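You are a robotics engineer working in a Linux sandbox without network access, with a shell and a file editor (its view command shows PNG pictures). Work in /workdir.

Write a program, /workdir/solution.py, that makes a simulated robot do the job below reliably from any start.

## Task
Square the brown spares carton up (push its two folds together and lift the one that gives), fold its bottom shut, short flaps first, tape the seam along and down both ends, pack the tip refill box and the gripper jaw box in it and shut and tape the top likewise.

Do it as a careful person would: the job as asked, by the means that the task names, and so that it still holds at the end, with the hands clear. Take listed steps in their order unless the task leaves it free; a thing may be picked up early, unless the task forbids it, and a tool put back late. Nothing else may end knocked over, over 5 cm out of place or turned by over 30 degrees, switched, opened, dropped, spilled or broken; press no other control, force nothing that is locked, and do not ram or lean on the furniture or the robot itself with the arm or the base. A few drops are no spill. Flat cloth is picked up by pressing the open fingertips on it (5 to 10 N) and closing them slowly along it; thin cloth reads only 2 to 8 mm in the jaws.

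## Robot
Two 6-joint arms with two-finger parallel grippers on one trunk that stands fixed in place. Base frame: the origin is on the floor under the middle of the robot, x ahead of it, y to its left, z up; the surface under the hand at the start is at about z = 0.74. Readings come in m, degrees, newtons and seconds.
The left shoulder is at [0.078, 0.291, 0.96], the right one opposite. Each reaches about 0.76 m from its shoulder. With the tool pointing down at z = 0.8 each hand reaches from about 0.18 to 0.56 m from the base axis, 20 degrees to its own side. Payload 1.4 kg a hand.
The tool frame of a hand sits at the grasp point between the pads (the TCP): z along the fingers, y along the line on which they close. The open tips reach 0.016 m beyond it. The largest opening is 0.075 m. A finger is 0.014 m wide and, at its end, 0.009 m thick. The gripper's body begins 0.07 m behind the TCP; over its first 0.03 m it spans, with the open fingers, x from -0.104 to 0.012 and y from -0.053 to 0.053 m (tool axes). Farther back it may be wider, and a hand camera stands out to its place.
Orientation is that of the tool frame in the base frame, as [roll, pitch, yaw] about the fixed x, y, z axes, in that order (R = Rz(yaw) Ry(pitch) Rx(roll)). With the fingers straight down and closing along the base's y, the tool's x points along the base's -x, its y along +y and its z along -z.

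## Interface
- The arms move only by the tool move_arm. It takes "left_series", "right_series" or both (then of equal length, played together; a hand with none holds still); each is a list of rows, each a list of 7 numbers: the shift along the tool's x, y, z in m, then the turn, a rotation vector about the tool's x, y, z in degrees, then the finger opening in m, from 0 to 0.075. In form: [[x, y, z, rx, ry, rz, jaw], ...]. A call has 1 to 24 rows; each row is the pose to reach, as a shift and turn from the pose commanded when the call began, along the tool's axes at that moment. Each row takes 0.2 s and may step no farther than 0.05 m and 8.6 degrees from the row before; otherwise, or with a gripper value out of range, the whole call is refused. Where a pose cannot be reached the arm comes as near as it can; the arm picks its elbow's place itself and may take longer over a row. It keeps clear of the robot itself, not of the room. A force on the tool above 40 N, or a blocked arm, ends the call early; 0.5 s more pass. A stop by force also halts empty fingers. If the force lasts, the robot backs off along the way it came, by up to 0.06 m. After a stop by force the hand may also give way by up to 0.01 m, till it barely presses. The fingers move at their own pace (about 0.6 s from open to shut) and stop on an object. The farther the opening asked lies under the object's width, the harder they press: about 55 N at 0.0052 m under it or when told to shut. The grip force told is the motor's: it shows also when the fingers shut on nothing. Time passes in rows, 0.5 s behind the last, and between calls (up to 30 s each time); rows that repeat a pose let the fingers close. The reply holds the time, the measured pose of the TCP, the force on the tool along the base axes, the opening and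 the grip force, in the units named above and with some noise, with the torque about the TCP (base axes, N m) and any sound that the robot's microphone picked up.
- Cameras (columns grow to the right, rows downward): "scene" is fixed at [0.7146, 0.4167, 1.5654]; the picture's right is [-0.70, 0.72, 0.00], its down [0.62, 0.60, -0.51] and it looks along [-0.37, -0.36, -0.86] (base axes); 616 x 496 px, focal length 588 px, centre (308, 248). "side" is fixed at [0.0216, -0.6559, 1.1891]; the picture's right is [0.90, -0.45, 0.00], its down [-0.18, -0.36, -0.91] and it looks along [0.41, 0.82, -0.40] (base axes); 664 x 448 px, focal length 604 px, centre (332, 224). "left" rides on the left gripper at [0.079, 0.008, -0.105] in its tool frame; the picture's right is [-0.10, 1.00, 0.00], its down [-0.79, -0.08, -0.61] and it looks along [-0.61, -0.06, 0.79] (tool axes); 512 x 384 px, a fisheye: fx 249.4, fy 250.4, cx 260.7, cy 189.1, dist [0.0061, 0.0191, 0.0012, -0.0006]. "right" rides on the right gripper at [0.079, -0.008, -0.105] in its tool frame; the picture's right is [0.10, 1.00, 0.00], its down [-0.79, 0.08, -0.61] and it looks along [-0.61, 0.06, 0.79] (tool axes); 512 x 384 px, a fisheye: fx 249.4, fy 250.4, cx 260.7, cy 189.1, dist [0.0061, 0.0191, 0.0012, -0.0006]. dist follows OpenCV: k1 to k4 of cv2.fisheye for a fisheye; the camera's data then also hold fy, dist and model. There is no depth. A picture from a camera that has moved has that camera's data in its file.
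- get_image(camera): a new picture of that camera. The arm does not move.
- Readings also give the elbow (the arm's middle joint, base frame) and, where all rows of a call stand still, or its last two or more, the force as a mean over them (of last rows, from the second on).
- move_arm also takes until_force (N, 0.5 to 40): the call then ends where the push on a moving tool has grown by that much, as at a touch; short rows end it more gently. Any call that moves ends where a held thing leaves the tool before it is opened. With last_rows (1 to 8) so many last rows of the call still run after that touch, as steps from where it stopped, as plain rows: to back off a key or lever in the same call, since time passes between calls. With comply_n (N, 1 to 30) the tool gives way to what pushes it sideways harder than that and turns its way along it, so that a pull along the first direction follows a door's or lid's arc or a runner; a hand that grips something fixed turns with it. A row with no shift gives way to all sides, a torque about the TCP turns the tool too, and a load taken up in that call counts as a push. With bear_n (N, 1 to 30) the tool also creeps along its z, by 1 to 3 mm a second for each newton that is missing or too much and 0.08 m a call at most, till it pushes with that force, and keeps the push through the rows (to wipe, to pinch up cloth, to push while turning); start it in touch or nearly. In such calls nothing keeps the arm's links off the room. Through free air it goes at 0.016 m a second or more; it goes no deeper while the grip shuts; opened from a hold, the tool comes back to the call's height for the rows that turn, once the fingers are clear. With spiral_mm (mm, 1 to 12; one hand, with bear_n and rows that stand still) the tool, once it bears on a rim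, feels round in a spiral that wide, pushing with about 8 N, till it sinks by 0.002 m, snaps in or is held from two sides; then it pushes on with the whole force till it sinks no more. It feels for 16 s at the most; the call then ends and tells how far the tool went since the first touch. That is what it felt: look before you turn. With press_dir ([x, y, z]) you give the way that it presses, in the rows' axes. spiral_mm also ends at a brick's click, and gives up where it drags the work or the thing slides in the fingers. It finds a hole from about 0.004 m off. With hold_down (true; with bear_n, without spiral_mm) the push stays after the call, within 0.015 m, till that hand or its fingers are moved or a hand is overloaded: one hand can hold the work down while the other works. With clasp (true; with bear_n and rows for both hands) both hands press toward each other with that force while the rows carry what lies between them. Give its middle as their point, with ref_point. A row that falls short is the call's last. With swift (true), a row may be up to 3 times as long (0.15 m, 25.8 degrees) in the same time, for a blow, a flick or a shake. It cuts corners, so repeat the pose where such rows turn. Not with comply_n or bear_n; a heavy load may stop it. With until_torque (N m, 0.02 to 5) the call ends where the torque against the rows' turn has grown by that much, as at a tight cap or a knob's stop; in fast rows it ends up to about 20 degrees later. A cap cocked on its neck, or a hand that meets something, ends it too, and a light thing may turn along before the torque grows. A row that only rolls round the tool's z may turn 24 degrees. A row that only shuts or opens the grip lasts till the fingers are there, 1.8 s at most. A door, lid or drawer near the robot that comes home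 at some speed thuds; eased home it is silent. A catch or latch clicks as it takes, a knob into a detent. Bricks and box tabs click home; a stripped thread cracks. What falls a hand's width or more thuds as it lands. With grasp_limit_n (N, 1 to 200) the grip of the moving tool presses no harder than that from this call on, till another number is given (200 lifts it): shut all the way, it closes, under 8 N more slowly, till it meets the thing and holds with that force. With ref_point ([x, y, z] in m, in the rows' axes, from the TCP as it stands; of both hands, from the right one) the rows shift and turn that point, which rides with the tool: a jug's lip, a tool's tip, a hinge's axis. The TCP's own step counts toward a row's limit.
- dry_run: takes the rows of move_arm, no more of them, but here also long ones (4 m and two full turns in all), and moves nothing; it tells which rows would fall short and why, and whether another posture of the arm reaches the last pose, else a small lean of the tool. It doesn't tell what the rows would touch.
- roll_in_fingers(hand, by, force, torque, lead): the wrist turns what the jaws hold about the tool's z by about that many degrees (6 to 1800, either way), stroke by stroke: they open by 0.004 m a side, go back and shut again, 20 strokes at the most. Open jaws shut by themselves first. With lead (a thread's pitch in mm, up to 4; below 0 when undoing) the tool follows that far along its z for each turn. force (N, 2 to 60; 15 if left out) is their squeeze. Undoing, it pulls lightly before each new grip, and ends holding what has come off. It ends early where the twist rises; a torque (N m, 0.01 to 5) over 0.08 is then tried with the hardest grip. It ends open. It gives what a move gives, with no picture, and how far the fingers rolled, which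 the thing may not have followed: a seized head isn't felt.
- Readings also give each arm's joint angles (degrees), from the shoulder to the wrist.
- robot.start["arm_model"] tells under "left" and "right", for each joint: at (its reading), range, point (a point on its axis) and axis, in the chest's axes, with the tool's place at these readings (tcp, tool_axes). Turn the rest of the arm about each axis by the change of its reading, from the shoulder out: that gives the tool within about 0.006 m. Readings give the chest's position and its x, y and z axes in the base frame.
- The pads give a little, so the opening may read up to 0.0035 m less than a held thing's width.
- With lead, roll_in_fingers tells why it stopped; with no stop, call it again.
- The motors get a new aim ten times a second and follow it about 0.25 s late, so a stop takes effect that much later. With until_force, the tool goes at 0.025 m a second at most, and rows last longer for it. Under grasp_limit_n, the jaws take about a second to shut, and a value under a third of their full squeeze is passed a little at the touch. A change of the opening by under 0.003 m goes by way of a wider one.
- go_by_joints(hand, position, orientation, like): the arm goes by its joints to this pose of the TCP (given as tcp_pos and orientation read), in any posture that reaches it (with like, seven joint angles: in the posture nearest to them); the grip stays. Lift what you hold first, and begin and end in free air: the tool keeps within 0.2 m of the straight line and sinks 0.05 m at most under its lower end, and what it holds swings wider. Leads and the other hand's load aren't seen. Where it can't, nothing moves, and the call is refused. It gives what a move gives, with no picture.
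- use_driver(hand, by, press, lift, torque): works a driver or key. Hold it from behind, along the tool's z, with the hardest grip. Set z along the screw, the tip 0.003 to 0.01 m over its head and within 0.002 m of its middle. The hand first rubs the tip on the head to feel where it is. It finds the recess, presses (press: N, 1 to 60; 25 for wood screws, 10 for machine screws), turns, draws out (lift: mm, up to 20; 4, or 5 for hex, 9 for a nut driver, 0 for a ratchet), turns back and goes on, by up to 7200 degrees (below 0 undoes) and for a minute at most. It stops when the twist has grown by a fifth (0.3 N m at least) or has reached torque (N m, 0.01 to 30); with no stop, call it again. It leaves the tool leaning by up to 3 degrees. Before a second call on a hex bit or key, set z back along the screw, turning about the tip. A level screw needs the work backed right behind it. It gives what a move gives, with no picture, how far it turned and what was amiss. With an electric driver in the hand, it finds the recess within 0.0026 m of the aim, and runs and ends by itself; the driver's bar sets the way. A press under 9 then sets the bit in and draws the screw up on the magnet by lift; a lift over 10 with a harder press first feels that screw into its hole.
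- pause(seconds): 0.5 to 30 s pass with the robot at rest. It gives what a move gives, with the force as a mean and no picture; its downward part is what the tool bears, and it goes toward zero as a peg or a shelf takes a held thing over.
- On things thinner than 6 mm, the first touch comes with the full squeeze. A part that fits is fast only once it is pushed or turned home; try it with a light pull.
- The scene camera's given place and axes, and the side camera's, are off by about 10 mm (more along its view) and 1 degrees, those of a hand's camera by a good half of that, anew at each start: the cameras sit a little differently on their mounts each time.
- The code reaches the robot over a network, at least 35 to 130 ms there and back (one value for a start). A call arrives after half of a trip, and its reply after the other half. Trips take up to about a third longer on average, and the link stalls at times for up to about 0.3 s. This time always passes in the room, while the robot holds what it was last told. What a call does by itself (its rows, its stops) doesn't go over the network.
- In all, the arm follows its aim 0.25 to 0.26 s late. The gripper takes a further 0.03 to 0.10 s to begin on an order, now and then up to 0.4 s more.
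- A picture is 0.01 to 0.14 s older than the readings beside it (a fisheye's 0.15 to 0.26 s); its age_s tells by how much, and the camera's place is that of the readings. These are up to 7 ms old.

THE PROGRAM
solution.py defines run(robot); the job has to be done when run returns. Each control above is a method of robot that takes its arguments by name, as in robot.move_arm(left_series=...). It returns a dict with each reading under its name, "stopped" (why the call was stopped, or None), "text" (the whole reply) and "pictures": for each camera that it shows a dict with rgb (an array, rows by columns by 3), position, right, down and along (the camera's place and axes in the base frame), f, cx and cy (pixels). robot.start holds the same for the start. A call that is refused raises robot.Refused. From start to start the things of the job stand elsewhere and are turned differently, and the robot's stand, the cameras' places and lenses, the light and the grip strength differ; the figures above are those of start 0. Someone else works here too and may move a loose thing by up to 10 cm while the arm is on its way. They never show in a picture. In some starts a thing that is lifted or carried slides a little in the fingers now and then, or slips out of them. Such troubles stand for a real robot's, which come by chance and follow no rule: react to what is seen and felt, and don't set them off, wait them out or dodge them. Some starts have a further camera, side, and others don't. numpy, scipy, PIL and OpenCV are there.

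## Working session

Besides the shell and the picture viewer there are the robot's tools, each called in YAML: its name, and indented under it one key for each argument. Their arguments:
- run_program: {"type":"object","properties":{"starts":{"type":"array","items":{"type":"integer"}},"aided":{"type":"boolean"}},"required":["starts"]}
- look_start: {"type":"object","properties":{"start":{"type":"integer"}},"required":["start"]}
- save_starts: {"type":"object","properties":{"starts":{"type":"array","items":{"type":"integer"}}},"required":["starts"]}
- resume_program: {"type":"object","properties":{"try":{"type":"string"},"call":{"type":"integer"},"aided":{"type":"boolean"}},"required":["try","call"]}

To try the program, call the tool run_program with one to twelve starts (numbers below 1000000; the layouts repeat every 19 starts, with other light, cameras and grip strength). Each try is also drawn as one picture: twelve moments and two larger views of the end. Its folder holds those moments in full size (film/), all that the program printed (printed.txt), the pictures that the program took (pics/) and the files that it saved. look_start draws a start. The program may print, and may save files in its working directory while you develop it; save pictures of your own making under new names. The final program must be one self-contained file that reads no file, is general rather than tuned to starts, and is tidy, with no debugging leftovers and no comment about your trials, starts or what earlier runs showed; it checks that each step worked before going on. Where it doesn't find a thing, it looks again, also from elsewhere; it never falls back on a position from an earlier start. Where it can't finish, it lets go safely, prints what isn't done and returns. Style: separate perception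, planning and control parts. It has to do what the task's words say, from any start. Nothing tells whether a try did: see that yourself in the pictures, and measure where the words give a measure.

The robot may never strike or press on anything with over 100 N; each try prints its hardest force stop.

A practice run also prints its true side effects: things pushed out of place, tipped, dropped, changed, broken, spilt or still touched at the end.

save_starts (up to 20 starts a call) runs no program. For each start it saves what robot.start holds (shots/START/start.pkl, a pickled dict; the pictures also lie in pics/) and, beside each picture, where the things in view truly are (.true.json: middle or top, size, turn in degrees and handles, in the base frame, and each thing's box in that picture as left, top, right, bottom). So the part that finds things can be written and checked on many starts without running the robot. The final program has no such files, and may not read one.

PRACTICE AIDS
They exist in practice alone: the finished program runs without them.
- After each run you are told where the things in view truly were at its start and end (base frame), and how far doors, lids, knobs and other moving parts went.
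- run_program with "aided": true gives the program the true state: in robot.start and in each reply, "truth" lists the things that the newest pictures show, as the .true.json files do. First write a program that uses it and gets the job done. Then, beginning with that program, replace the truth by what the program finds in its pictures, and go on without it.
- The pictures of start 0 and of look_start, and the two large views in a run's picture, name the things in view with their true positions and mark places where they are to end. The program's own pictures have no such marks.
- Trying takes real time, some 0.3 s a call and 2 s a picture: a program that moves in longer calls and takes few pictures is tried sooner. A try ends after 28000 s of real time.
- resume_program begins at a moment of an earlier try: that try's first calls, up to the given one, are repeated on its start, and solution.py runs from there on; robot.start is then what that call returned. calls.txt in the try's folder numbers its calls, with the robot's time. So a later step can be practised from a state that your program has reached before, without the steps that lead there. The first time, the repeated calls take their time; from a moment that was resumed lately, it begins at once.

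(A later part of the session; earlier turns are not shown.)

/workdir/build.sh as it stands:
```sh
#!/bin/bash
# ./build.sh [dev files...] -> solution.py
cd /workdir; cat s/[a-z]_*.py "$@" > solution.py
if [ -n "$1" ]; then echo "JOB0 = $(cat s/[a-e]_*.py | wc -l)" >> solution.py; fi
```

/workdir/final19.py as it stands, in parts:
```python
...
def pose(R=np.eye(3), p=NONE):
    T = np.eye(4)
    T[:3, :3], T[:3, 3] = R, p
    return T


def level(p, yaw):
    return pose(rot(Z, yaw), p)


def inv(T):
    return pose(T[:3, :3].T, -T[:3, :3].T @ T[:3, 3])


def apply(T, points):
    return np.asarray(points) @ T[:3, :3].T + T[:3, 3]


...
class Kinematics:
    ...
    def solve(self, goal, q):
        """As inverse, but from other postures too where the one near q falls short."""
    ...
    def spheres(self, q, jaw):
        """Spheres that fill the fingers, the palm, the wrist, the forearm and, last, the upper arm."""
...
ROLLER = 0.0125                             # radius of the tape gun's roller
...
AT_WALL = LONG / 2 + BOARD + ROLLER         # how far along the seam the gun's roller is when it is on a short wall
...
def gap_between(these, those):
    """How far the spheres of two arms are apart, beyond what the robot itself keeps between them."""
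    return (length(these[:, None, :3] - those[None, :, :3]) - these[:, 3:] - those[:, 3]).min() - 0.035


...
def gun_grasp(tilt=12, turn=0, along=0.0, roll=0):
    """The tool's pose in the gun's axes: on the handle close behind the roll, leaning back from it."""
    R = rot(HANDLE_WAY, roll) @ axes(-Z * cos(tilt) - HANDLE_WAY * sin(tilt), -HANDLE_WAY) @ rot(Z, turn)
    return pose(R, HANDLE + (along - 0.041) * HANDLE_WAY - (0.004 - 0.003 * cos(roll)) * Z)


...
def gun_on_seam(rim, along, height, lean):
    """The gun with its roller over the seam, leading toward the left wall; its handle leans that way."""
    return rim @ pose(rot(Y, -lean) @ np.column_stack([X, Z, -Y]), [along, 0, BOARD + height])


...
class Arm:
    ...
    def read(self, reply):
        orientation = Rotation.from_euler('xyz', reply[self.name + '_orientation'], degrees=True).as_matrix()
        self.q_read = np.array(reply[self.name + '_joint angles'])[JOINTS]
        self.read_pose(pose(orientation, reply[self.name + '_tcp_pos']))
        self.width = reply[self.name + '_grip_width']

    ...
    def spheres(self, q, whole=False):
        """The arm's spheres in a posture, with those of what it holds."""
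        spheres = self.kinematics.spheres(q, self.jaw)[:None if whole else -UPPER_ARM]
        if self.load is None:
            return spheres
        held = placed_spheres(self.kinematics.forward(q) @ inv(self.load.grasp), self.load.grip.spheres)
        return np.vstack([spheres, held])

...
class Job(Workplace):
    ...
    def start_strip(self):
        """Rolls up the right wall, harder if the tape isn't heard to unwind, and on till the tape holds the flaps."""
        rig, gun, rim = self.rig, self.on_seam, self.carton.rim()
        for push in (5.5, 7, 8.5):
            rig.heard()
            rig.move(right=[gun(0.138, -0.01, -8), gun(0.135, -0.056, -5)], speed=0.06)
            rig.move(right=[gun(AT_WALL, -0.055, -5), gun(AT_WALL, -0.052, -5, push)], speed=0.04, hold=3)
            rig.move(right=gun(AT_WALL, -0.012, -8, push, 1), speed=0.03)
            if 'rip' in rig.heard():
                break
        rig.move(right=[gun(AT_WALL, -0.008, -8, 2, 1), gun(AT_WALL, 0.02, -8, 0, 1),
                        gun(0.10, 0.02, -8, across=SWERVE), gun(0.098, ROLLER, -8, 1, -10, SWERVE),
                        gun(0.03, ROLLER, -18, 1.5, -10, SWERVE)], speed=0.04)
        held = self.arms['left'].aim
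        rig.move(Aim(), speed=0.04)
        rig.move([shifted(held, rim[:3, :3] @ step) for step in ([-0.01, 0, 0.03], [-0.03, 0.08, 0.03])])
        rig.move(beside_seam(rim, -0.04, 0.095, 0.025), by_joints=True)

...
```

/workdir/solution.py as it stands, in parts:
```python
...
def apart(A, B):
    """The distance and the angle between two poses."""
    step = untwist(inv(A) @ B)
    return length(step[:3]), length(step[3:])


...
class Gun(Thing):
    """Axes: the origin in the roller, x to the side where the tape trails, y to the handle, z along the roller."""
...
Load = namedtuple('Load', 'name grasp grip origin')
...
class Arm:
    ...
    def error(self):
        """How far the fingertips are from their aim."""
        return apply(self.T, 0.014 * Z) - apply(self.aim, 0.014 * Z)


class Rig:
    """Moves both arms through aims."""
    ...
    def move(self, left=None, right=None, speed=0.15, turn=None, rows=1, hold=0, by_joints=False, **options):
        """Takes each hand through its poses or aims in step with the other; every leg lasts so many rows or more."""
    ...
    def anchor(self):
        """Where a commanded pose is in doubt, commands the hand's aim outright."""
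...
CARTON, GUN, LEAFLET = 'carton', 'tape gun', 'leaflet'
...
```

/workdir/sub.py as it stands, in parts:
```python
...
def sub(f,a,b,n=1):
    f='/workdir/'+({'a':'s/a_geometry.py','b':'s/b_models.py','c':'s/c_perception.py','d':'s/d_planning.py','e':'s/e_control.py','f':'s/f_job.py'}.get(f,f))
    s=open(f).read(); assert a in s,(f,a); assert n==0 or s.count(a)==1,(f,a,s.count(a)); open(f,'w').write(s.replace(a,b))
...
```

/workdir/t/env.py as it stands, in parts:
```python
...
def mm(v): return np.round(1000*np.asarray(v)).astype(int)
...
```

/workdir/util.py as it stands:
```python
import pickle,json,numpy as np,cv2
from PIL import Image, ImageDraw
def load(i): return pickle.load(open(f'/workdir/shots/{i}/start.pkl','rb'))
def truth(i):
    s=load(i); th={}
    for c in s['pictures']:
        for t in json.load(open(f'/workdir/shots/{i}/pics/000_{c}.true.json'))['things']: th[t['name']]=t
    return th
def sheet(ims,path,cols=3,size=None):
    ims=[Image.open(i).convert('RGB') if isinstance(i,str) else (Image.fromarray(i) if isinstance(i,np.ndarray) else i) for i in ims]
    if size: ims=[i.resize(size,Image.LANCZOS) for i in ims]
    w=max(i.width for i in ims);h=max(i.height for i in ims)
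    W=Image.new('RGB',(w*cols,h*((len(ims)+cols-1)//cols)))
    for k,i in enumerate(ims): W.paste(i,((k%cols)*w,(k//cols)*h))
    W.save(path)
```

```bash
cd /workdir && export OMP_NUM_THREADS=1; cp final19.py solution.py; md5sum solution.py; pgrep -fa reg.py; wc -l tmp/reg.txt; sed 's/array//g' tmp/reg.txt | cut -c1-170 | head -90
cat > t/b97.py <<'E'
exec(open('/workdir/t/env.py').read())
T=pose(Rotation.from_euler('xyz',[-147.3,78.2,-86.0],degrees=True).as_matrix(),[0.5759,-0.092,1.0481])
rim=level([0.4425,-0.025,0.861+0.0507],-29)
G=T@inv(gun_grasp()); print('gun in rim (from reading)',mm((inv(rim)@G)[:3,3]))
qr=np.array([9.6,23.6,94.4,-12.5,40.0,-18.4]); ql=np.array([43.6,24.3,86.1,44.2,95.9,10.9])
print('limits',K['right'].low,K['right'].high)
sl=K['left'].spheres(ql,0.037); sr=K['right'].spheres(qr,0.022); print('arm gap',mm(gap_between(sl,sr)+0.035))
q=qr
for a,h,l in ((0.145,0.03,-8),(0.138,-0.01,-8),(0.137,-0.03,-7),(0.135,-0.046,-5),(0.135,-0.056,-5),(AT_WALL,-0.055,-5)):
    Tt=gun_on_seam(rim,a,h,l)@gun_grasp(); q=K['right'].solve(Tt,q)[0]; print(a,h,mm(Tt[:3,3]),q,mm(gap_between(sl,K['right'].spheres(q,0.022))+0.035))
print(AT_WALL,ROLLER,mm(apply(G,[0.031,0.147,0])))
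E
python3 t/b97.py
```

```text
f6ead48028aaf44566e4362f109f61b5  solution.py
352 tmp/reg.txt
5047
090_start80/look012.pkl [('seen', ([10.7,  0.2]), 83), ('seen', ([10.7,  0.2]), 83)]
090_start80/look013.pkl [('seen', ([11.4,  0.3]), 96), ('seen', ([11.3,  0.3]), 100)]
090_start80/look028.pkl [('seen', ([14.7,  0.6]), 90), ('seen', ([14.5,  0.5]), 95)]
090_start80/look029.pkl [('grasp', ([ 1.6, -0.3, -2.8,  0. ,  0.7, -0.4]), 0), ('grasp', ([ 1.7, -0.4, -3.1,  0. ,  0.6, -0.3]), 0)]
090_start80/look032.pkl [('seen', ([11.7,  0.5]), 97), ('seen', ([11.7,  0.5]), 100)]
090_start80/look062.pkl [('seen', ([15.6,  0.8]), 94), ('seen', ([15.5,  0.7]), 100)]
090_start80/look063.pkl [('none', ([0., 0., 0., 0., 0., 0.]), 0), ('grasp', ([ 0.3, -0. , -3.8,  0.2,  0.4, -0. ]), 0)]
090_start80/look069.pkl [('grasp', ([-3. , -0.6, -1.8, -0.1, -0.2, -0.2]), 0), ('grasp', ([-3. , -0.6, -1.7, -0. , -0.2, -0.3]), 0)]
090_start80/look070.pkl [('seen', ([11.8,  1. ]), 91), ('seen', ([11.8,  1. ]), 91)]
090_start80/look066.pkl [('seen', ([12.5,  1.4]), 92), ('seen', ([12.4,  1.4]), 92)]
090_start80/look068.pkl [('seen', ([12.2,  0.5]), 88), ('seen', ([11.6,  0.5]), 89)]
090_start56/look012.pkl [('seen', ([14.9,  2. ]), 96), ('seen', ([14.7,  2. ]), 96)]
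090_start56/look013.pkl [('seen', ([14.9,  1.1]), 98), ('seen', ([15. ,  1.1]), 98)]
090_start80/look005.pkl [('seen', ([10.7,  0.4]), 84), ('seen', ([10.8,  0.4]), 94)]
090_start56/look028.pkl [('seen', ([10.7,  0.7]), 98), ('seen', ([10.8,  0.7]), 98)]
090_start56/look029.pkl [('none', ([0., 0., 0., 0., 0., 0.]), 0), ('grasp', ([-1.4,  0.2, -1.3,  0.3,  1.6,  0. ]), 0)]
090_start56/look032.pkl [('seen', ([15.1,  1.3]), 99), ('seen', ([15.1,  1.3]), 98)]
090_start56/look064.pkl [('seen', ([12.2,  1.2]), 96), ('seen', ([12.3,  1.2]), 95)]
090_start56/look065.pkl [('grasp', ([-0.9,  0.1, -0.7,  0.3,  2. ,  0.1]), 0), ('grasp', ([-0.8,  0.1, -1.4,  0.2,  1.6,  0.1]), 0)]
090_start56/look071.pkl [('none', ([0., 0., 0., 0., 0., 0.]), 0), ('grasp', ([-1.5, -0.2,  0.1,  0.1,  0.7,  0.1]), 0)]
090_start56/look072.pkl [('seen', ([13.4,  0.9]), 96), ('seen', ([13.4,  0.9]), 96)]
090_start56/look068.pkl [('seen', ([12.7,  0.8]), 98), ('seen', ([12.7,  0.8]), 98)]
090_start56/look070.pkl [('seen', ([10.7,  0.8]), 97), ('seen', ([10.6,  0.8]), 97)]
088_start76/look014.pkl [('seen', ([6.2, 0.7]), 93), ('seen', ([6.2, 0.7]), 97)]
088_start76/look015.pkl [('seen', ([6.2, 1. ]), 99), ('seen', ([6.2, 1. ]), 100)]
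090_start56/look005.pkl [('seen', ([13.4,  1.6]), 92), ('seen', ([14. ,  1.8]), 94)]
088_start76/look032.pkl [('seen', ([4.2, 0.8]), 100), ('seen', ([4.2, 0.8]), 100)]
088_start76/look033.pkl [('grasp', ([ 0.6, -0.2, -0.6,  0.2,  1.5, -0.2]), 0), ('grasp', ([ 0.6, -0.1, -0.7,  0.2,  1.4, -0.2]), 0)]
088_start76/look036.pkl [('seen', ([4.8, 0.5]), 100), ('seen', ([4.7, 0.5]), 100)]
088_start76/look072.pkl [('seen', ([4. , 0.5]), 100), ('seen', ([4. , 0.5]), 100)]
088_start76/look073.pkl [('none', ([0., 0., 0., 0., 0., 0.]), 0), ('grasp', ([-3.3, -0.6,  1.1,  0.2,  0.1, -0.6]), 0)]
088_start76/look076.pkl [('seen', ([5.2, 0.4]), 98), ('seen', ([5.2, 0.4]), 100)]
088_start75/look012.pkl [('seen', ([14.6,  1.3]), 88), ('seen', ([14.6,  1.3]), 90)]
088_start75/look013.pkl [('seen', ([18.,  2.]), 100), ('seen', ([18.,  2.]), 100)]
088_start75/look032.pkl [('seen', ([11.6,  0.9]), 99), ('seen', ([11.6,  0.9]), 100)]
088_start75/look033.pkl [('grasp', ([-0.8, -1.1, -3.6, -0.1,  1.1, -0.7]), 0), ('grasp', ([-0.9, -1.1, -3.3,  0.1,  1.2, -0.7]), 0)]
088_start76/look005.pkl [('seen', ([5.9, 0.7]), 94), ('seen', ([6.3, 0.7]), 96)]
088_start75/look036.pkl [('seen', ([17.6,  2. ]), 100), ('seen', ([17.6,  2. ]), 100)]
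088_start75/look078.pkl [('seen', ([16.7,  1.9]), 98), ('seen', ([16.7,  1.9]), 98)]
088_start75/look074.pkl [('seen', ([12.4,  1. ]), 100), ('seen', ([12.4,  1. ]), 100)]
088_start75/look075.pkl [('grasp', ([-1.6, -1. , -2.4,  0. ,  1.1, -0.7]), 0), ('grasp', ([-1.6, -1. , -2.4,  0.1,  1. , -0.7]), 0)]
088_start75/look005.pkl [('seen', ([13.1,  1.1]), 88), ('seen', ([13.5,  1.1]), 90)]
088_start73/look012.pkl [('seen', ([9.1, 0.2]), 91), ('seen', ([9.4, 0.1]), 93)]
088_start73/look013.pkl [('seen', ([12.5,  0.4]), 98), ('seen', ([12.5,  0.4]), 98)]
088_start73/look031.pkl [('grasp', ([ 0.7, -0.3,  0.4,  0.3,  1.5,  0. ]), 0), ('grasp', ([ 0.7, -0.2,  0.5,  0.3,  1.5, -0.1]), 0)]
088_start73/look034.pkl [('seen', ([12.6,  0.3]), 98), ('seen', ([12.7,  0.3]), 98)]
088_start73/look030.pkl [('seen', ([8.3, 0.1]), 96), ('seen', ([8.3, 0.1]), 97)]
088_start73/look066.pkl [('seen', ([8.3, 0.3]), 98), ('seen', ([8.3, 0.3]), 98)]
088_start73/look067.pkl [('grasp', ([ 2.6, -0.4, -2. ,  0.2,  0.6, -0.5]), 0), ('grasp', ([ 2.5, -0.5, -1.7,  0.1,  0.9, -0.3]), 0)]
088_start73/look070.pkl [('seen', ([11.8,  0.2]), 94), ('seen', ([11.8,  0.2]), 94)]
088_start72/look026.pkl [('seen', ([18.8,  0.5]), 86), ('seen', ([19. ,  0.6]), 92)]
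088_start72/look027.pkl [('grasp', ([ 2.4, -0.9, -2.3, -0. ,  1.8, -0.5]), 0), ('grasp', ([ 2.6, -1. , -3.1, -0.1,  1.3, -0.5]), 0)]
088_start72/look030.pkl [('seen', ([17.7,  0.6]), 94), ('seen', ([17.7,  0.6]), 98)]
088_start73/look005.pkl [('seen', ([13.2,  0.2]), 91), ('seen', ([13.3,  0.2]), 95)]
088_start72/look073.pkl [('seen', ([19.4,  0.1]), 97), ('seen', ([19.4,  0.1]), 99)]
088_start72/look074.pkl [('none', ([0., 0., 0., 0., 0., 0.]), 0), ('grasp', ([ 2.4, -0.9, -3.7,  0.3,  1.3, -0.6]), 0)]
088_start72/look077.pkl [('seen', ([14.8,  0.2]), 96), ('seen', ([14.9,  0.2]), 100)]
088_start72/look005.pkl [('seen', ([16.7,  0.2]), 90), ('seen', ([16.8,  0.3]), 96)]
084_start58/look010.pkl [('seen', ([15. ,  0.6]), 98), ('seen', ([15. ,  0.7]), 98)]
084_start58/look011.pkl [('seen', ([20. ,  0.6]), 97), ('seen', ([20. ,  0.5]), 98)]
084_start58/look026.pkl [('seen', ([22.3,  0.2]), 94), ('seen', ([22.3,  0.2]), 96)]
084_start58/look027.pkl [('grasp', ([ 1.2, -1. ,  3.8,  0.2,  1.4, -0.5]), 0), ('grasp', ([ 1.2, -1.1,  3.2,  0.1,  1. , -0.4]), 0)]
084_start58/look030.pkl [('seen', ([19.1,  0.6]), 98), ('seen', ([19. ,  0.5]), 99)]
084_start58/look062.pkl [('seen', ([21.3,  0.5]), 100), ('seen', ([21.3,  0.5]), 99)]
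084_start58/look063.pkl [('grasp', ([-0.1, -1.5, -0.1,  0.2,  2.2, -0.8]), 0), ('grasp', ([ 0.1, -1.6, -0.9, -0. ,  1.7, -0.7]), 0)]
084_start58/look005.pkl [('seen', ([12.2,  0.6]), 95), ('seen', ([12. ,  0.6]), 95)]
088_start72/look070.pkl [('seen', ([20.1,  0.4]), 93), ('seen', ([19.9,  0.5]), 97)]
088_start72/look071.pkl [('seen', ([16.6,  0.3]), 94), ('seen', ([16.7,  0.2]), 98)]
084_start58/look066.pkl [('seen', ([13.3,  0.6]), 98), ('seen', ([13.2,  0.6]), 98)]
084_start57/look030.pkl [('seen', ([4.7, 0. ]), 100), ('seen', ([4.7, 0. ]), 100)]
084_start57/look031.pkl [('grasp', ([ 1.3, -1. ,  0.8,  0.1,  0.7, -0.5]), 0), ('grasp', ([ 1.3, -1. ,  0.7,  0. ,  0.7, -0.5]), 0)]
084_start57/look034.pkl [('seen', ([7.2, 0. ]), 100), ('seen', ([7.2, 0. ]), 100)]
084_start57/look012.pkl [('seen', ([5.8, 0.1]), 92), ('seen', ([5.8, 0.1]), 91)]
084_start57/look013.pkl [('seen', ([9.5, 0.7]), 100), ('seen', ([9.5, 0.7]), 100)]
084_start57/look067.pkl [('grasp', ([ 2.1, -1. , -0.2,  0.2,  0.9, -0.5]), 0), ('grasp', ([ 2. , -1.1, -0.1,  0.1,  1.1, -0.5]), 0)]
084_start57/look070.pkl [('seen', ([7. , 0.4]), 96), ('seen', ([7. , 0.4]), 96)]
084_start57/look066.pkl [('seen', ([4.9, 0.1]), 100), ('seen', ([4.9, 0.1]), 100)]
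084_start56/look012.pkl [('seen', ([14.4,  1.9]), 96), ('seen', ([14.6,  1.9]), 96)]
084_start56/look013.pkl [('seen', ([14. ,  1.2]), 100), ('seen', ([14.2,  1.2]), 98)]
084_start56/look028.pkl [('seen', ([12.5,  1.1]), 97), ('seen', ([12.6,  1.1]), 97)]
084_start56/look029.pkl [('none', ([0., 0., 0., 0., 0., 0.]), 0), ('grasp', ([ 2.1, -0.5, -1.7,  0.2,  2.2, -0.2]), 0)]
084_start56/look032.pkl [('seen', ([15.4,  1.1]), 99), ('seen', ([15.6,  1.1]), 99)]
084_start57/look005.pkl [('seen', ([5.8, 0.1]), 93), ('seen', ([5.9, 0.1]), 96)]
084_start56/look069.pkl [('seen', ([12.1,  0.7]), 96), ('seen', ([12.1,  0.7]), 96)]
084_start56/look065.pkl [('seen', ([11. ,  0.7]), 97), ('seen', ([11. ,  0.7]), 96)]
084_start56/look066.pkl [('none', ([0., 0., 0., 0., 0., 0.]), 0), ('grasp', ([-1.7, -0. , -1. ,  0.2,  1.4,  0. ]), 0)]
084_start56/look076.pkl [('none', ([0., 0., 0., 0., 0., 0.]), 0), ('grasp', ([-1.6, -0.5,  0.3,  0. ,  0.9, -0.1]), 0)]
084_start56/look079.pkl [('seen', ([11.9,  0.7]), 95), ('seen', ([12. ,  0.7]), 96)]
084_start56/look073.pkl [('seen', ([10.5,  0.8]), 94), ('seen', ([10.5,  0.8]), 95)]
gun in rim (from reading) [139  10 -55]
limits [-148.  -88.    2.  -88.    2. -118.] [173. 118. 175.  88. 178. 118.]
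arm gap 91
0.145 0.03 [ 600 -109 1135] [  7.   30.   62.6  17.3  37.6 -15.6] 132
0.138 -0.01 [ 594 -105 1095] [  7.5  27.4  75.8   6.5  38.  -15.3] 124
0.137 -0.03 [ 590 -103 1075] [  7.9  26.4  81.6   1.4  38.6 -16. ] 118
0.135 -0.046 [ 582  -99 1060] [  8.7  24.7  87.7  -3.6  39.9 -17.4] 105
0.135 -0.056 [ 582  -99 1050] [  8.7  25.1  89.5  -5.7  39.9 -17.4] 104
0.1214 -0.055 [ 570  -92 1051] [  9.8  22.7  92.8  -7.   40.9 -16.8] 91
0.1214 0.0125 [ 596 -104 1003]
```

```bash
cd /workdir && export OMP_NUM_THREADS=1; python3 - <<'E'
import re
n=0
for l in open('/workdir/tmp/reg.txt'):
    v=re.findall(r"\('(\w+)', array\(\[(.*?)\]\), (\d+)\)",l)
    if len(v)!=2:
        print('??',l[:120].strip()) if n<400 and 'Error' in l else 0; continue
    n+=1
    a,b=[[float(x) for x in t[1].split(',')] for t in v]
    if v[0][0] in('none','grasp'):
        if v[1][0]=='none' or max(map(abs,b))>6: print(l.strip()[:170])
    elif v[0][0]!=v[1][0] or b[0]>a[0]+2 or b[1]>a[1]+1: print(l.strip()[:170])
print(n)
E
cat > tmp/x.py <<'E'


def run(robot):
    np.set_printoptions(precision=1, suppress=True)
    import pickle
    S = pickle.load(open('/workdir/shots/0/start.pkl', 'rb'))
    class R:
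        Refused = robot.Refused
        start = {**S, **{k: v for k, v in robot.start.items() if k != 'pictures'}}
        def __getattr__(s, n): return getattr(robot, n)
    rig = Rig(R()); arm = rig.arms['right']; arm.jaw = 0; rig.arms['left'].jaw = 0.037
    arm.load = Load(GUN, gun_grasp(), Gun().grip, Gun())
    rim = level([0.4425, -0.025, 0.9117 + 0.018], -29) @ pose(p=[0.004, 0.01, 0])
    def gun(a, h, l): return gun_on_seam(rim, a, h, l) @ gun_grasp()
    early = rig._ended_early
    def told(hands, stop):
        print('    STOP', stop, 'miss', 1000 * arm.error()); early(hands, stop)
    rig._ended_early = told
    def show(s):
        print(s, 'cmd-read', 1000 * (arm.commanded - arm.reading)[:3, 3], f'{apart(arm.commanded, arm.reading)[1]:.1f} deg', 'err', 1000 * arm.error(), flush=True)
    for speed, extra in ((0.06, {}), (0.06, {}), (0.04, {}), (0.04, {}), (0.09, {}), (0.025, {})):
        try:
            rig.move(right=gun(0.145, 0.04, -8), speed=0.08)
        except Interrupted: pass
        arm.aim = gun(0.145, 0.04, -8); rig.adrift.add('right'); rig.adrift.discard('left'); rig.anchor(); show('up')
        try:
            rig.move(right=gun(0.145, 0.03, -8), speed=0.04); show('  start')
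            rig.move(right=[gun(0.138, -0.01, -8), gun(0.135, -0.056, -5)], speed=speed); show(f'  down {speed}')
        except Interrupted as e: show(f'  interrupted {speed}')
E
cat s/[a-z]_*.py tmp/x.py > solution.py; ls shots/0 | head -3
```

```text
083_start48/look029.pkl [('grasp', array([-7.4, -0.3, 15.8,  0.2, -9.8, -0.2]), 0), ('grasp', array([ -7.4,  -0.4,  15.5,   0.2, -10. ,  -0.2]), 0)]
077_start42/look029.pkl [('grasp', array([ 6.4, -0.7, -0.4,  0.4,  1.8, -0.3]), 0), ('grasp', array([ 6.4, -0.7, -0.6,  0.4,  1.7, -0.3]), 0)]
077_start40/look029.pkl [('grasp', array([-2.4, -0.3, 10.4, -0.2, -7.8,  0. ]), 0), ('grasp', array([-2.2, -0.2,  9.8, -0.1, -8.2, -0. ]), 0)]
073_start26/look029.pkl [('grasp', array([-1. , -0.6, 15.6, -0.2, -7.7, -0.4]), 0), ('grasp', array([-1.1, -0.6, 15.4,  0.1, -8.1, -0.3]), 0)]
351
pics
start.pkl
```

resume_program:
  try: "092_start97"
  call: 266
  aided: true

```text
start 97: the program ran to its end; ended at 504 s after 24 calls; force stops 0; side effects: spares back bottom is still touched; spares front bottom is still touched; spares gun is still touched; picture: runs/094_start97/film.png
truly, at the start (base frame, m): tip refill box middle [0.485, 0.206, 0.761], turned -52.0 degrees; brown spares carton inside top [0.345, -0.05, 0.813], turned -90.0 degrees; gripper jaw box middle [0.536, -0.48, 0.758], turned -148.0 degrees; brown spares carton left bottom flap middle [0.308, -0.015, 0.748], turned to 0.0 degrees (shut 90.0, open 0.0); brown spares carton left wall middle [0.39, -0.015, 0.748], turned to 2.0 degrees (shut 90.0, open 0.0); blue tape gun middle [0.33, -0.479, 0.769], turned -82.0 degrees; brown spares carton front bottom flap middle [0.304, -0.05, 0.742], turned to 0.0 degrees (shut 90.0,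 open 0.0); brown spares carton left top flap middle [0.472, -0.015, 0.748], turned to 0.0 degrees (shut 90.0, open 0.0); brown spares carton front top flap middle [0.476, -0.05, 0.742], turned to 0.0 degrees (shut 90.0, open 0.0); brown spares carton back bottom flap middle [0.304, -0.19, 0.751], turned to 0.0 degrees (shut 90.0, open 0.0); brown spares carton back wall middle [0.39, -0.19, 0.751], turned to 178.0 degrees (shut 90.0, open 0.0); brown spares carton right bottom flap middle [0.308, -0.225, 0.744], turned to -0.0 degrees (shut 90.0, open 0.0); brown spares carton back top flap middle [0.476, -0.19, 0.751], turned to 0.0 degrees (shut 90.0, open 0.0); brown spares carton right wall middle [0.39, -0.225, 0.744], turned to 2.0 degrees (shut 90.0, open 0.0); brown spares carton right top flap middle [0.472, -0.225, 0.744], turned to -0.0 degrees (shut 90.0, open 0.0); leaflet middle [0.714, -0.12, 0.873], turned -90.0 degrees
truly, at the end (base frame, m): brown spares carton middle [0.405, -0.087, 0.861], turned -29.0 degrees; tip refill box middle [0.43, 0.392, 0.761], turned -51.0 degrees; brown spares carton inside top [0.44, -0.024, 0.906], turned -29.0 degrees; gripper jaw box middle [0.536, -0.48, 0.758], turned -148.0 degrees; brown spares carton left bottom flap middle [0.379, 0.008, 0.905], turned to 94.8 degrees (shut 90.0, open 0.0); brown spares carton front bottom flap middle [0.422, -0.056, 0.919], turned to 78.2 degrees (shut 90.0, open 0.0); blue tape gun middle [0.62, -0.111, 0.996], turned -140.0 degrees; brown spares carton back bottom flap middle [0.463, 0.005, 0.919], turned to 78.9 degrees (shut 90.0, open 0.0); brown spares carton left wall middle [0.349, 0.026, 0.861], turned to 87.2 degrees (shut 90.0, open 0.0); brown spares carton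 back wall middle [0.48, 0.036, 0.861], turned to 92.8 degrees (shut 90.0, open 0.0); brown spares carton right bottom flap middle [0.506, -0.059, 0.905], turned to 95.1 degrees (shut 90.0, open 0.0); brown spares carton left top flap middle [0.349, 0.026, 0.779], turned to 0.0 degrees (shut 90.0, open 0.0); brown spares carton right wall middle [0.536, -0.077, 0.861], turned to 87.2 degrees (shut 90.0, open 0.0); brown spares carton front top flap middle [0.405, -0.086, 0.775], turned to 1.4 degrees (shut 90.0, open 0.0); brown spares carton right top flap middle [0.536, -0.077, 0.779], turned to 0.1 degrees (shut 90.0, open 0.0); leaflet middle [0.714, -0.12, 0.873], turned -90.0 degrees
truly, parts that move: brown spares carton left bottom flap turns from 90 (shut) to 0 (open) degrees: 0 at the start, 0 to 94.8 on the way, 94.8 at the end; brown spares carton left wall turns from 90 (shut) to 0 (open) degrees: 2 at the start, 2 to 87.2 on the way, 87.2 at the end; brown spares carton front bottom flap turns from 90 (shut) to 0 (open) degrees: 0 at the start, 0 to 88.5 on the way, 78.2 at the end; brown spares carton left top flap turns from 90 (shut) to 0 (open) degrees: 0 at the start, 0 to 0 on the way, 0 at the end; brown spares carton front top flap turns from 90 (shut) to 0 (open) degrees: 0 at the start, 0 to 1.4 on the way, 1.4 at the end; brown spares carton back bottom flap turns from 90 (shut) to 0 (open) degrees: 0 at the start, 0 to 88.9 on the way, 78.9 at the end; brown spares carton back wall turns from 90 (shut) to 0 (open) degrees: 178 at the start, 92.8 to 178 on the way, 92.8 at the end; brown spares carton right bottom flap turns from 90 (shut) to 0 (open) degrees: -0 at the start, -0 to 95.2 on the way, 95.1 at the end
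up cmd-read [ 0.7 -1.6 24.4] 4.6 deg err [-1.8  2.1  6. ]
  start cmd-read [-7.9 -2.5 53.7] 9.6 deg err [ 2.2  2.4 -8.5]
    STOP stopped in row 8 (right hand): the arm was blocked; the commanded pose is now the measured one miss [  3.3  -4.8 -15.1]
  down 0.06 cmd-read [0. 0. 0.] 0.0 deg err [0. 0. 0.]
up cmd-read [ 0.6 -1.5 24.7] 4.3 deg err [-1.8  2.   5.8]
    STOP stopped in row 2 (right hand): the arm was blocked; the commanded pose is now the measured one miss [ -0.2   2.5 -16.9]
  start cmd-read [0. 0. 0.] 0.0 deg err [0. 0. 0.]
    STOP stopped in row 8 (right hand): the arm was blocked; the commanded pose is now the measured one miss [  5.3  -2.7 -11.3]
  down 0.06 cmd-read [0. 0. 0.] 0.0 deg err [0. 0. 0.]
up cmd-read [ 1.5 -1.4 22.9] 4.5 deg err [-2.7  1.9  7.5]
    STOP stopped in row 2 (right hand): the arm was blocked; the commanded pose is now the measured one miss [ -0.9   2.2 -17.3]
  start cmd-read [0. 0. 0.] 0.0 deg err [0. 0. 0.]
  down 0.04 cmd-read [-5.1  4.4 50.6] 9.6 deg err [ 9.4 -2.2 -4.2]
up cmd-read [-1.9 -0.2 23.9] 4.1 deg err [0.7 0.7 6.6]
    STOP stopped in row 2 (right hand): the arm was blocked; the commanded pose is now the measured one miss [  0.4   1.1 -16.2]
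  start cmd-read [0. 0. 0.] 0.0 deg err [0. 0. 0.]
  down 0.04 cmd-read [-4.7  5.2 49.9] 9.4 deg err [ 9.1 -3.  -3.5]
up cmd-read [-0.4 -0.3 25.1] 4.6 deg err [-0.8  0.8  5.3]
    STOP stopped in row 2 (right hand): the arm was blocked; the commanded pose is now the measured one miss [ -1.    1.2 -16.3]
  start cmd-read [0. 0. 0.] 0.0 deg err [0. 0. 0.]
    STOP stopped in row 6 (right hand): the arm was blocked; the commanded pose is now the measured one miss [  5.5  -4.  -18.8]
  down 0.09 cmd-read [0. 0. 0.] 0.0 deg err [0. 0. 0.]
up cmd-read [ 0.9 -1.8 25.4] 4.6 deg err [-2.1  2.3  5. ]
    STOP stopped in row 2 (right hand): the arm was blocked; the commanded pose is now the measured one miss [ -0.7   2.3 -17.1]
  start cmd-read [0. 0. 0.] 0.0 deg err [0. 0. 0.]
  down 0.025 cmd-read [-4.1  4.5 47.9] 8.9 deg err [ 8.6 -2.3 -1.4]
```

```bash
cd /workdir && cp final19.py solution.py
```

```text
(no output)
```

```bash
cd /workdir && python3 - <<'E'
p='s/f_job.py'; s=open(p).read()
old="rig.move(right=[gun(0.138, -0.01, -8), gun(0.135, -0.056, -5)], speed=0.06)"
assert s.count(old)==1
s=s.replace(old,old.replace('0.06)','0.03)')); open(p,'w').write(s)
E
./build.sh; diff final19.py solution.py; python3 -c "
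import solution; print(solution.run, max(len(l) for l in open('solution.py'))-1)"; md5sum solution.py; cp solution.py final20.py; pgrep -fa reg.py
```

```text
467a468
>            'glaring tape': Colour((36, 72), (0.28, 1.3), (28, 999), (1, 0, -1)),
471a473
> AT_EDGES = {'tape': 'glaring tape'}         # an edge counts even where glare has paled the colour within it
641c643
<         own[rows] = sample(picture.mask(colour), lines[rows]) > 0.5
---
>         own[rows] = sample(picture.mask(AT_EDGES.get(colour, colour)), lines[rows]) > 0.5
2460c2462
<             rig.move(right=[gun(0.138, -0.01, -8), gun(0.135, -0.056, -5)], speed=0.06)
---
>             rig.move(right=[gun(0.138, -0.01, -8), gun(0.135, -0.056, -5)], speed=0.03)
<function run at 0x7f3b5917aca0> 120
6a4c0c76d0ff3eca15ff045cac15f75d  solution.py
```

run_program:
  starts: [97,99,100,101,102,103,104,105,106,107,108]

```text
start 97: the program ran to its end; ended at 1225 s after 725 calls; force stops 0; side effects: none; picture: runs/095_start97/film.png
truly, at the start (base frame, m): tip refill box middle [0.485, 0.206, 0.761], turned -52.0 degrees; brown spares carton inside top [0.345, -0.05, 0.813], turned -90.0 degrees; gripper jaw box middle [0.536, -0.48, 0.758], turned -148.0 degrees; brown spares carton left bottom flap middle [0.308, -0.015, 0.748], turned to 0.0 degrees (shut 90.0, open 0.0); brown spares carton left wall middle [0.39, -0.015, 0.748], turned to 2.0 degrees (shut 90.0, open 0.0); blue tape gun middle [0.33, -0.479, 0.769], turned -82.0 degrees; brown spares carton front bottom flap middle [0.304, -0.05, 0.742], turned to 0.0 degrees (shut 90.0, open 0.0); brown spares carton left top flap middle [0.472, -0.015, 0.748], turned to 0.0 degrees (shut 90.0, open 0.0); brown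 spares carton front top flap middle [0.476, -0.05, 0.742], turned to 0.0 degrees (shut 90.0, open 0.0); brown spares carton back bottom flap middle [0.304, -0.19, 0.751], turned to 0.0 degrees (shut 90.0, open 0.0); brown spares carton back wall middle [0.39, -0.19, 0.751], turned to 178.0 degrees (shut 90.0, open 0.0); brown spares carton right bottom flap middle [0.308, -0.225, 0.744], turned to -0.0 degrees (shut 90.0, open 0.0); brown spares carton back top flap middle [0.476, -0.19, 0.751], turned to 0.0 degrees (shut 90.0, open 0.0); brown spares carton right wall middle [0.39, -0.225, 0.744], turned to 2.0 degrees (shut 90.0, open 0.0); brown spares carton right top flap middle [0.472, -0.225, 0.744], turned to -0.0 degrees (shut 90.0, open 0.0); leaflet middle [0.714, -0.12, 0.873], turned -90.0 degrees
truly, at the end (base frame, m): brown spares carton middle [0.475, 0.034, 0.792], turned -32.0 degrees; tip refill box middle [0.394, -0.051, 0.768], turned -31.0 degrees; brown spares carton inside top [0.437, -0.027, 0.748], turned -32.0 degrees; gripper jaw box middle [0.441, 0.0, 0.765], turned -30.0 degrees; blue tape gun middle [0.336, -0.462, 0.769], turned -80.0 degrees; brown spares carton back top flap middle [0.421, -0.06, 0.843], turned to 90.1 degrees (shut 90.0, open 0.0); brown spares carton back wall middle [0.402, -0.09, 0.792], turned to 91.5 degrees (shut 90.0, open 0.0); brown spares carton right top flap middle [0.499, -0.067, 0.836], turned to 95.3 degrees (shut 90.0, open 0.0); brown spares carton left top flap middle [0.378, 0.01, 0.839], turned to 90.0 degrees (shut 90.0, open 0.0); brown spares carton left wall middle [0.348, 0.028, 0.792], turned to 88.5 degrees (shut 90.0, open 0.0); brown spares carton front top flap middle [0.456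, 0.003, 0.843], turned to 90.3 degrees (shut 90.0, open 0.0); brown spares carton right wall middle [0.529, -0.085, 0.792], turned to 88.5 degrees (shut 90.0, open 0.0); brown spares carton back bottom flap middle [0.421, -0.06, 0.742], turned to 90.0 degrees (shut 90.0, open 0.0); brown spares carton right bottom flap middle [0.498, -0.067, 0.745], turned to 89.7 degrees (shut 90.0, open 0.0); brown spares carton left bottom flap middle [0.378, 0.01, 0.745], turned to 89.7 degrees (shut 90.0, open 0.0)
truly, parts that move: brown spares carton left bottom flap turns from 90 (shut) to 0 (open) degrees: 0 at the start, 0 to 160 on the way, 89.7 at the end; brown spares carton left wall turns from 90 (shut) to 0 (open) degrees: 2 at the start, 2 to 135 on the way, 88.5 at the end; brown spares carton front bottom flap turns from 90 (shut) to 0 (open) degrees: 0 at the start, -1 to 90.5 on the way, 90.1 at the end; brown spares carton left top flap turns from 90 (shut) to 0 (open) degrees: 0 at the start, -41.3 to 133.5 on the way, 90 at the end; brown spares carton front top flap turns from 90 (shut) to 0 (open) degrees: 0 at the start, -1.5 to 90.4 on the way, 90.3 at the end; brown spares carton back bottom flap turns from 90 (shut) to 0 (open) degrees: 0 at the start, -1 to 90.5 on the way, 90 at the end; brown spares carton back wall turns from 90 (shut) to 0 (open) degrees: 178 at the start, 45 to 178 on the way, 91.5 at the end; brown spares carton right bottom flap turns from 90 (shut) to 0 (open) degrees: -0 at the start, -0 to 160.6 on the way, 89.7 at the end
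A step was interrupted: the carton did not open.
A step was interrupted: stopped in row 15 (right hand): the arm was blocked; the commanded pose is now the measured one.
The carton is packed, shut and taped.

start 99: the program ran to its end; ended at 600 s after 348 calls; force stops 0; side effects: none; picture: runs/095_start99/film.png
truly, at the start (base frame, m): brown spares carton middle [0.352, 0.111, 0.742], turned -77.0 degrees; tip refill box middle [0.56, 0.33, 0.761], turned -103.0 degrees; brown spares carton inside top [0.308, 0.101, 0.813], turned -77.0 degrees; gripper jaw box middle [0.529, -0.304, 0.758], turned 68.0 degrees; blue tape gun middle [0.28, -0.279, 0.769], turned -82.0 degrees; brown spares carton right bottom flap middle [0.311, -0.078, 0.744], turned to -0.0 degrees (shut 90.0, open 0.0)
truly, at the end (base frame, m): brown spares carton middle [0.384, -0.081, 0.861], turned -31.0 degrees; tip refill box middle [0.562, 0.41, 0.761], turned -106.0 degrees; gripper jaw box middle [0.533, -0.386, 0.758], turned 67.0 degrees; blue tape gun middle [0.326, -0.38, 0.786], turned -108.0 degrees; brown spares carton front bottom flap middle [0.399, -0.057, 0.934], turned to 51.5 degrees (shut 90.0, open 0.0); brown spares carton left wall middle [0.333, 0.034, 0.861], turned to 87.2 degrees (shut 90.0, open 0.0); brown spares carton left bottom flap middle [0.363, 0.014, 0.905], turned to 95.1 degrees (shut 90.0, open 0.0); brown spares carton right bottom flap middle [0.486, -0.057, 0.905], turned to 95.0 degrees (shut 90.0, open 0.0); brown spares carton front top flap middle [0.385, -0.081, 0.775], turned to 0.5 degrees (shut 90.0, open 0.0); brown spares carton right wall middle [0.516, -0.077, 0.861], turned to 87.2 degrees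 (shut 90.0, open 0.0); brown spares carton back bottom flap middle [0.45, 0.014, 0.934], turned to 51.4 degrees (shut 90.0, open 0.0); brown spares carton back wall middle [0.465, 0.038, 0.861], turned to 92.8 degrees (shut 90.0, open 0.0); brown spares carton left top flap middle [0.333, 0.034, 0.779], turned to 0.0 degrees (shut 90.0, open 0.0); brown spares carton right top flap middle [0.516, -0.077, 0.779], turned to 0.0 degrees (shut 90.0, open 0.0); brown spares carton back top flap middle [0.464, 0.037, 0.775], turned to 2.0 degrees (shut 90.0, open 0.0)
truly, parts that move: brown spares carton right bottom flap turns from 90 (shut) to 0 (open) degrees: -0 at the start, -0 to 159.8 on the way, 95 at the end; brown spares carton left wall turns from 90 (shut) to 0 (open) degrees: 2 at the start, 2 to 135 on the way, 87.2 at the end; brown spares carton left top flap turns from 90 (shut) to 0 (open) degrees: 0 at the start, 0 to 0 on the way, 0 at the end; brown spares carton left bottom flap turns from 90 (shut) to 0 (open) degrees: 0 at the start, 0 to 159.7 on the way, 95.1 at the end; brown spares carton front top flap turns from 90 (shut) to 0 (open) degrees: 0 at the start, -1.9 to 2.2 on the way, 0.5 at the end; brown spares carton front bottom flap turns from 90 (shut) to 0 (open) degrees: 0 at the start, -1.5 to 90.5 on the way, 51.5 at the end; brown spares carton back wall turns from 90 (shut) to 0 (open) degrees: 178 at the start, 45 to 178 on the way, 92.8 at the end; brown spares carton back top flap turns from 90 (shut) to 0 (open) degrees: 0 at the start, -0.1 to 6.1 on the way, 2 at the end
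A step was interrupted: stopped in row 10 (right hand): the held thing left the tool; the commanded pose is now the measured one.
Gave up: there is no room for the tape gun. Not done: fold its bottom shut and tape it; turn the carton over; pack the tip refill box; push it to one side; pack the gripper jaw box; fold the top shut and tape it; take the hands away.

start 100: the program ran to its end; ended at 1227 s after 693 calls; force stops 0; side effects: none; picture: runs/095_start100/film.png
truly, at the start (base frame, m): brown spares carton middle [0.302, 0.032, 0.742], turned -68.0 degrees; tip refill box middle [0.41, 0.257, 0.761], turned -146.0 degrees; brown spares carton inside top [0.26, 0.015, 0.813], turned -68.0 degrees; gripper jaw box middle [0.416, -0.334, 0.758], turned -77.0 degrees; brown spares carton back bottom flap middle [0.273, -0.13, 0.751], turned to 0.0 degrees (shut 90.0, open 0.0); brown spares carton back wall middle [0.354, -0.098, 0.751], turned to 178.0 degrees (shut 90.0, open 0.0); brown spares carton right bottom flap middle [0.29, -0.161, 0.744], turned to -0.0 degrees (shut 90.0, open 0.0); brown spares carton right wall middle [0.367, -0.131, 0.744], turned to 2.0 degrees (shut 90.0, open 0.0); brown spares carton left top flap middle [0.365, 0.095, 0.748], turned to 0.0 degrees (shut 90.0, open 0.0); brown spares carton front top flap middle [0.382, 0.064, 0.742], turned to 0.0 degrees (shut 90.0, open 0.0); brown spares carton back top flap middle [0.434, -0.066, 0.751], turned to 0.0 degrees (shut 90.0, open 0.0); brown spares carton left wall middle [0.289, 0.064, 0.748], turned to 2.0 degrees (shut 90.0, open 0.0); brown spares carton right top flap middle [0.443, -0.1, 0.744], turned to -0.0 degrees (shut 90.0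, open 0.0); brown spares carton front bottom flap middle [0.222, 0.0, 0.742], turned to 0.0 degrees (shut 90.0, open 0.0); brown spares carton left bottom flap middle [0.212, 0.034, 0.748], turned to 0.0 degrees (shut 90.0, open 0.0); blue tape gun middle [0.28, -0.429, 0.769], turned -82.0 degrees
truly, at the end (base frame, m): brown spares carton middle [0.468, 0.029, 0.792], turned -34.0 degrees; tip refill box middle [0.388, -0.056, 0.768], turned 146.0 degrees; brown spares carton inside top [0.427, -0.031, 0.748], turned -34.0 degrees; gripper jaw box middle [0.427, 0.0, 0.765], turned 144.0 degrees; blue tape gun middle [0.284, -0.433, 0.769], turned -80.0 degrees; brown spares carton back top flap middle [0.41, -0.062, 0.843], turned to 89.5 degrees (shut 90.0, open 0.0); brown spares carton back wall middle [0.39, -0.092, 0.792], turned to 91.5 degrees (shut 90.0, open 0.0); brown spares carton right top flap middle [0.487, -0.072, 0.836], turned to 95.1 degrees (shut 90.0, open 0.0); brown spares carton left top flap middle [0.37, 0.009, 0.839], turned to 90.0 degrees (shut 90.0, open 0.0); brown spares carton left wall middle [0.34, 0.028, 0.792], turned to 88.5 degrees (shut 90.0, open 0.0); brown spares carton right wall middle [0.517, -0.092, 0.792], turned to 88.5 degrees (shut 90.0, open 0.0); brown spares carton front top flap middle [0.448, -0.001, 0.843], turned to 90.3 degrees (shut 90.0, open 0.0); brown spares carton back bottom flap middle [0.41, -0.062, 0.742], turned to 90.0 degrees (shut 90.0, open 0.0); brown spares carton right bottom flap middle [0.487, -0.072, 0.745], turned to 89.7 degrees (shut 90.0, open 0.0); brown spares carton left bottom flap middle [0.37, 0.009, 0.745], turned to 89.7 degrees (shut 90.0, open 0.0); brown spares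 carton front bottom flap middle [0.448, -0.001, 0.742], turned to 90.0 degrees (shut 90.0, open 0.0)
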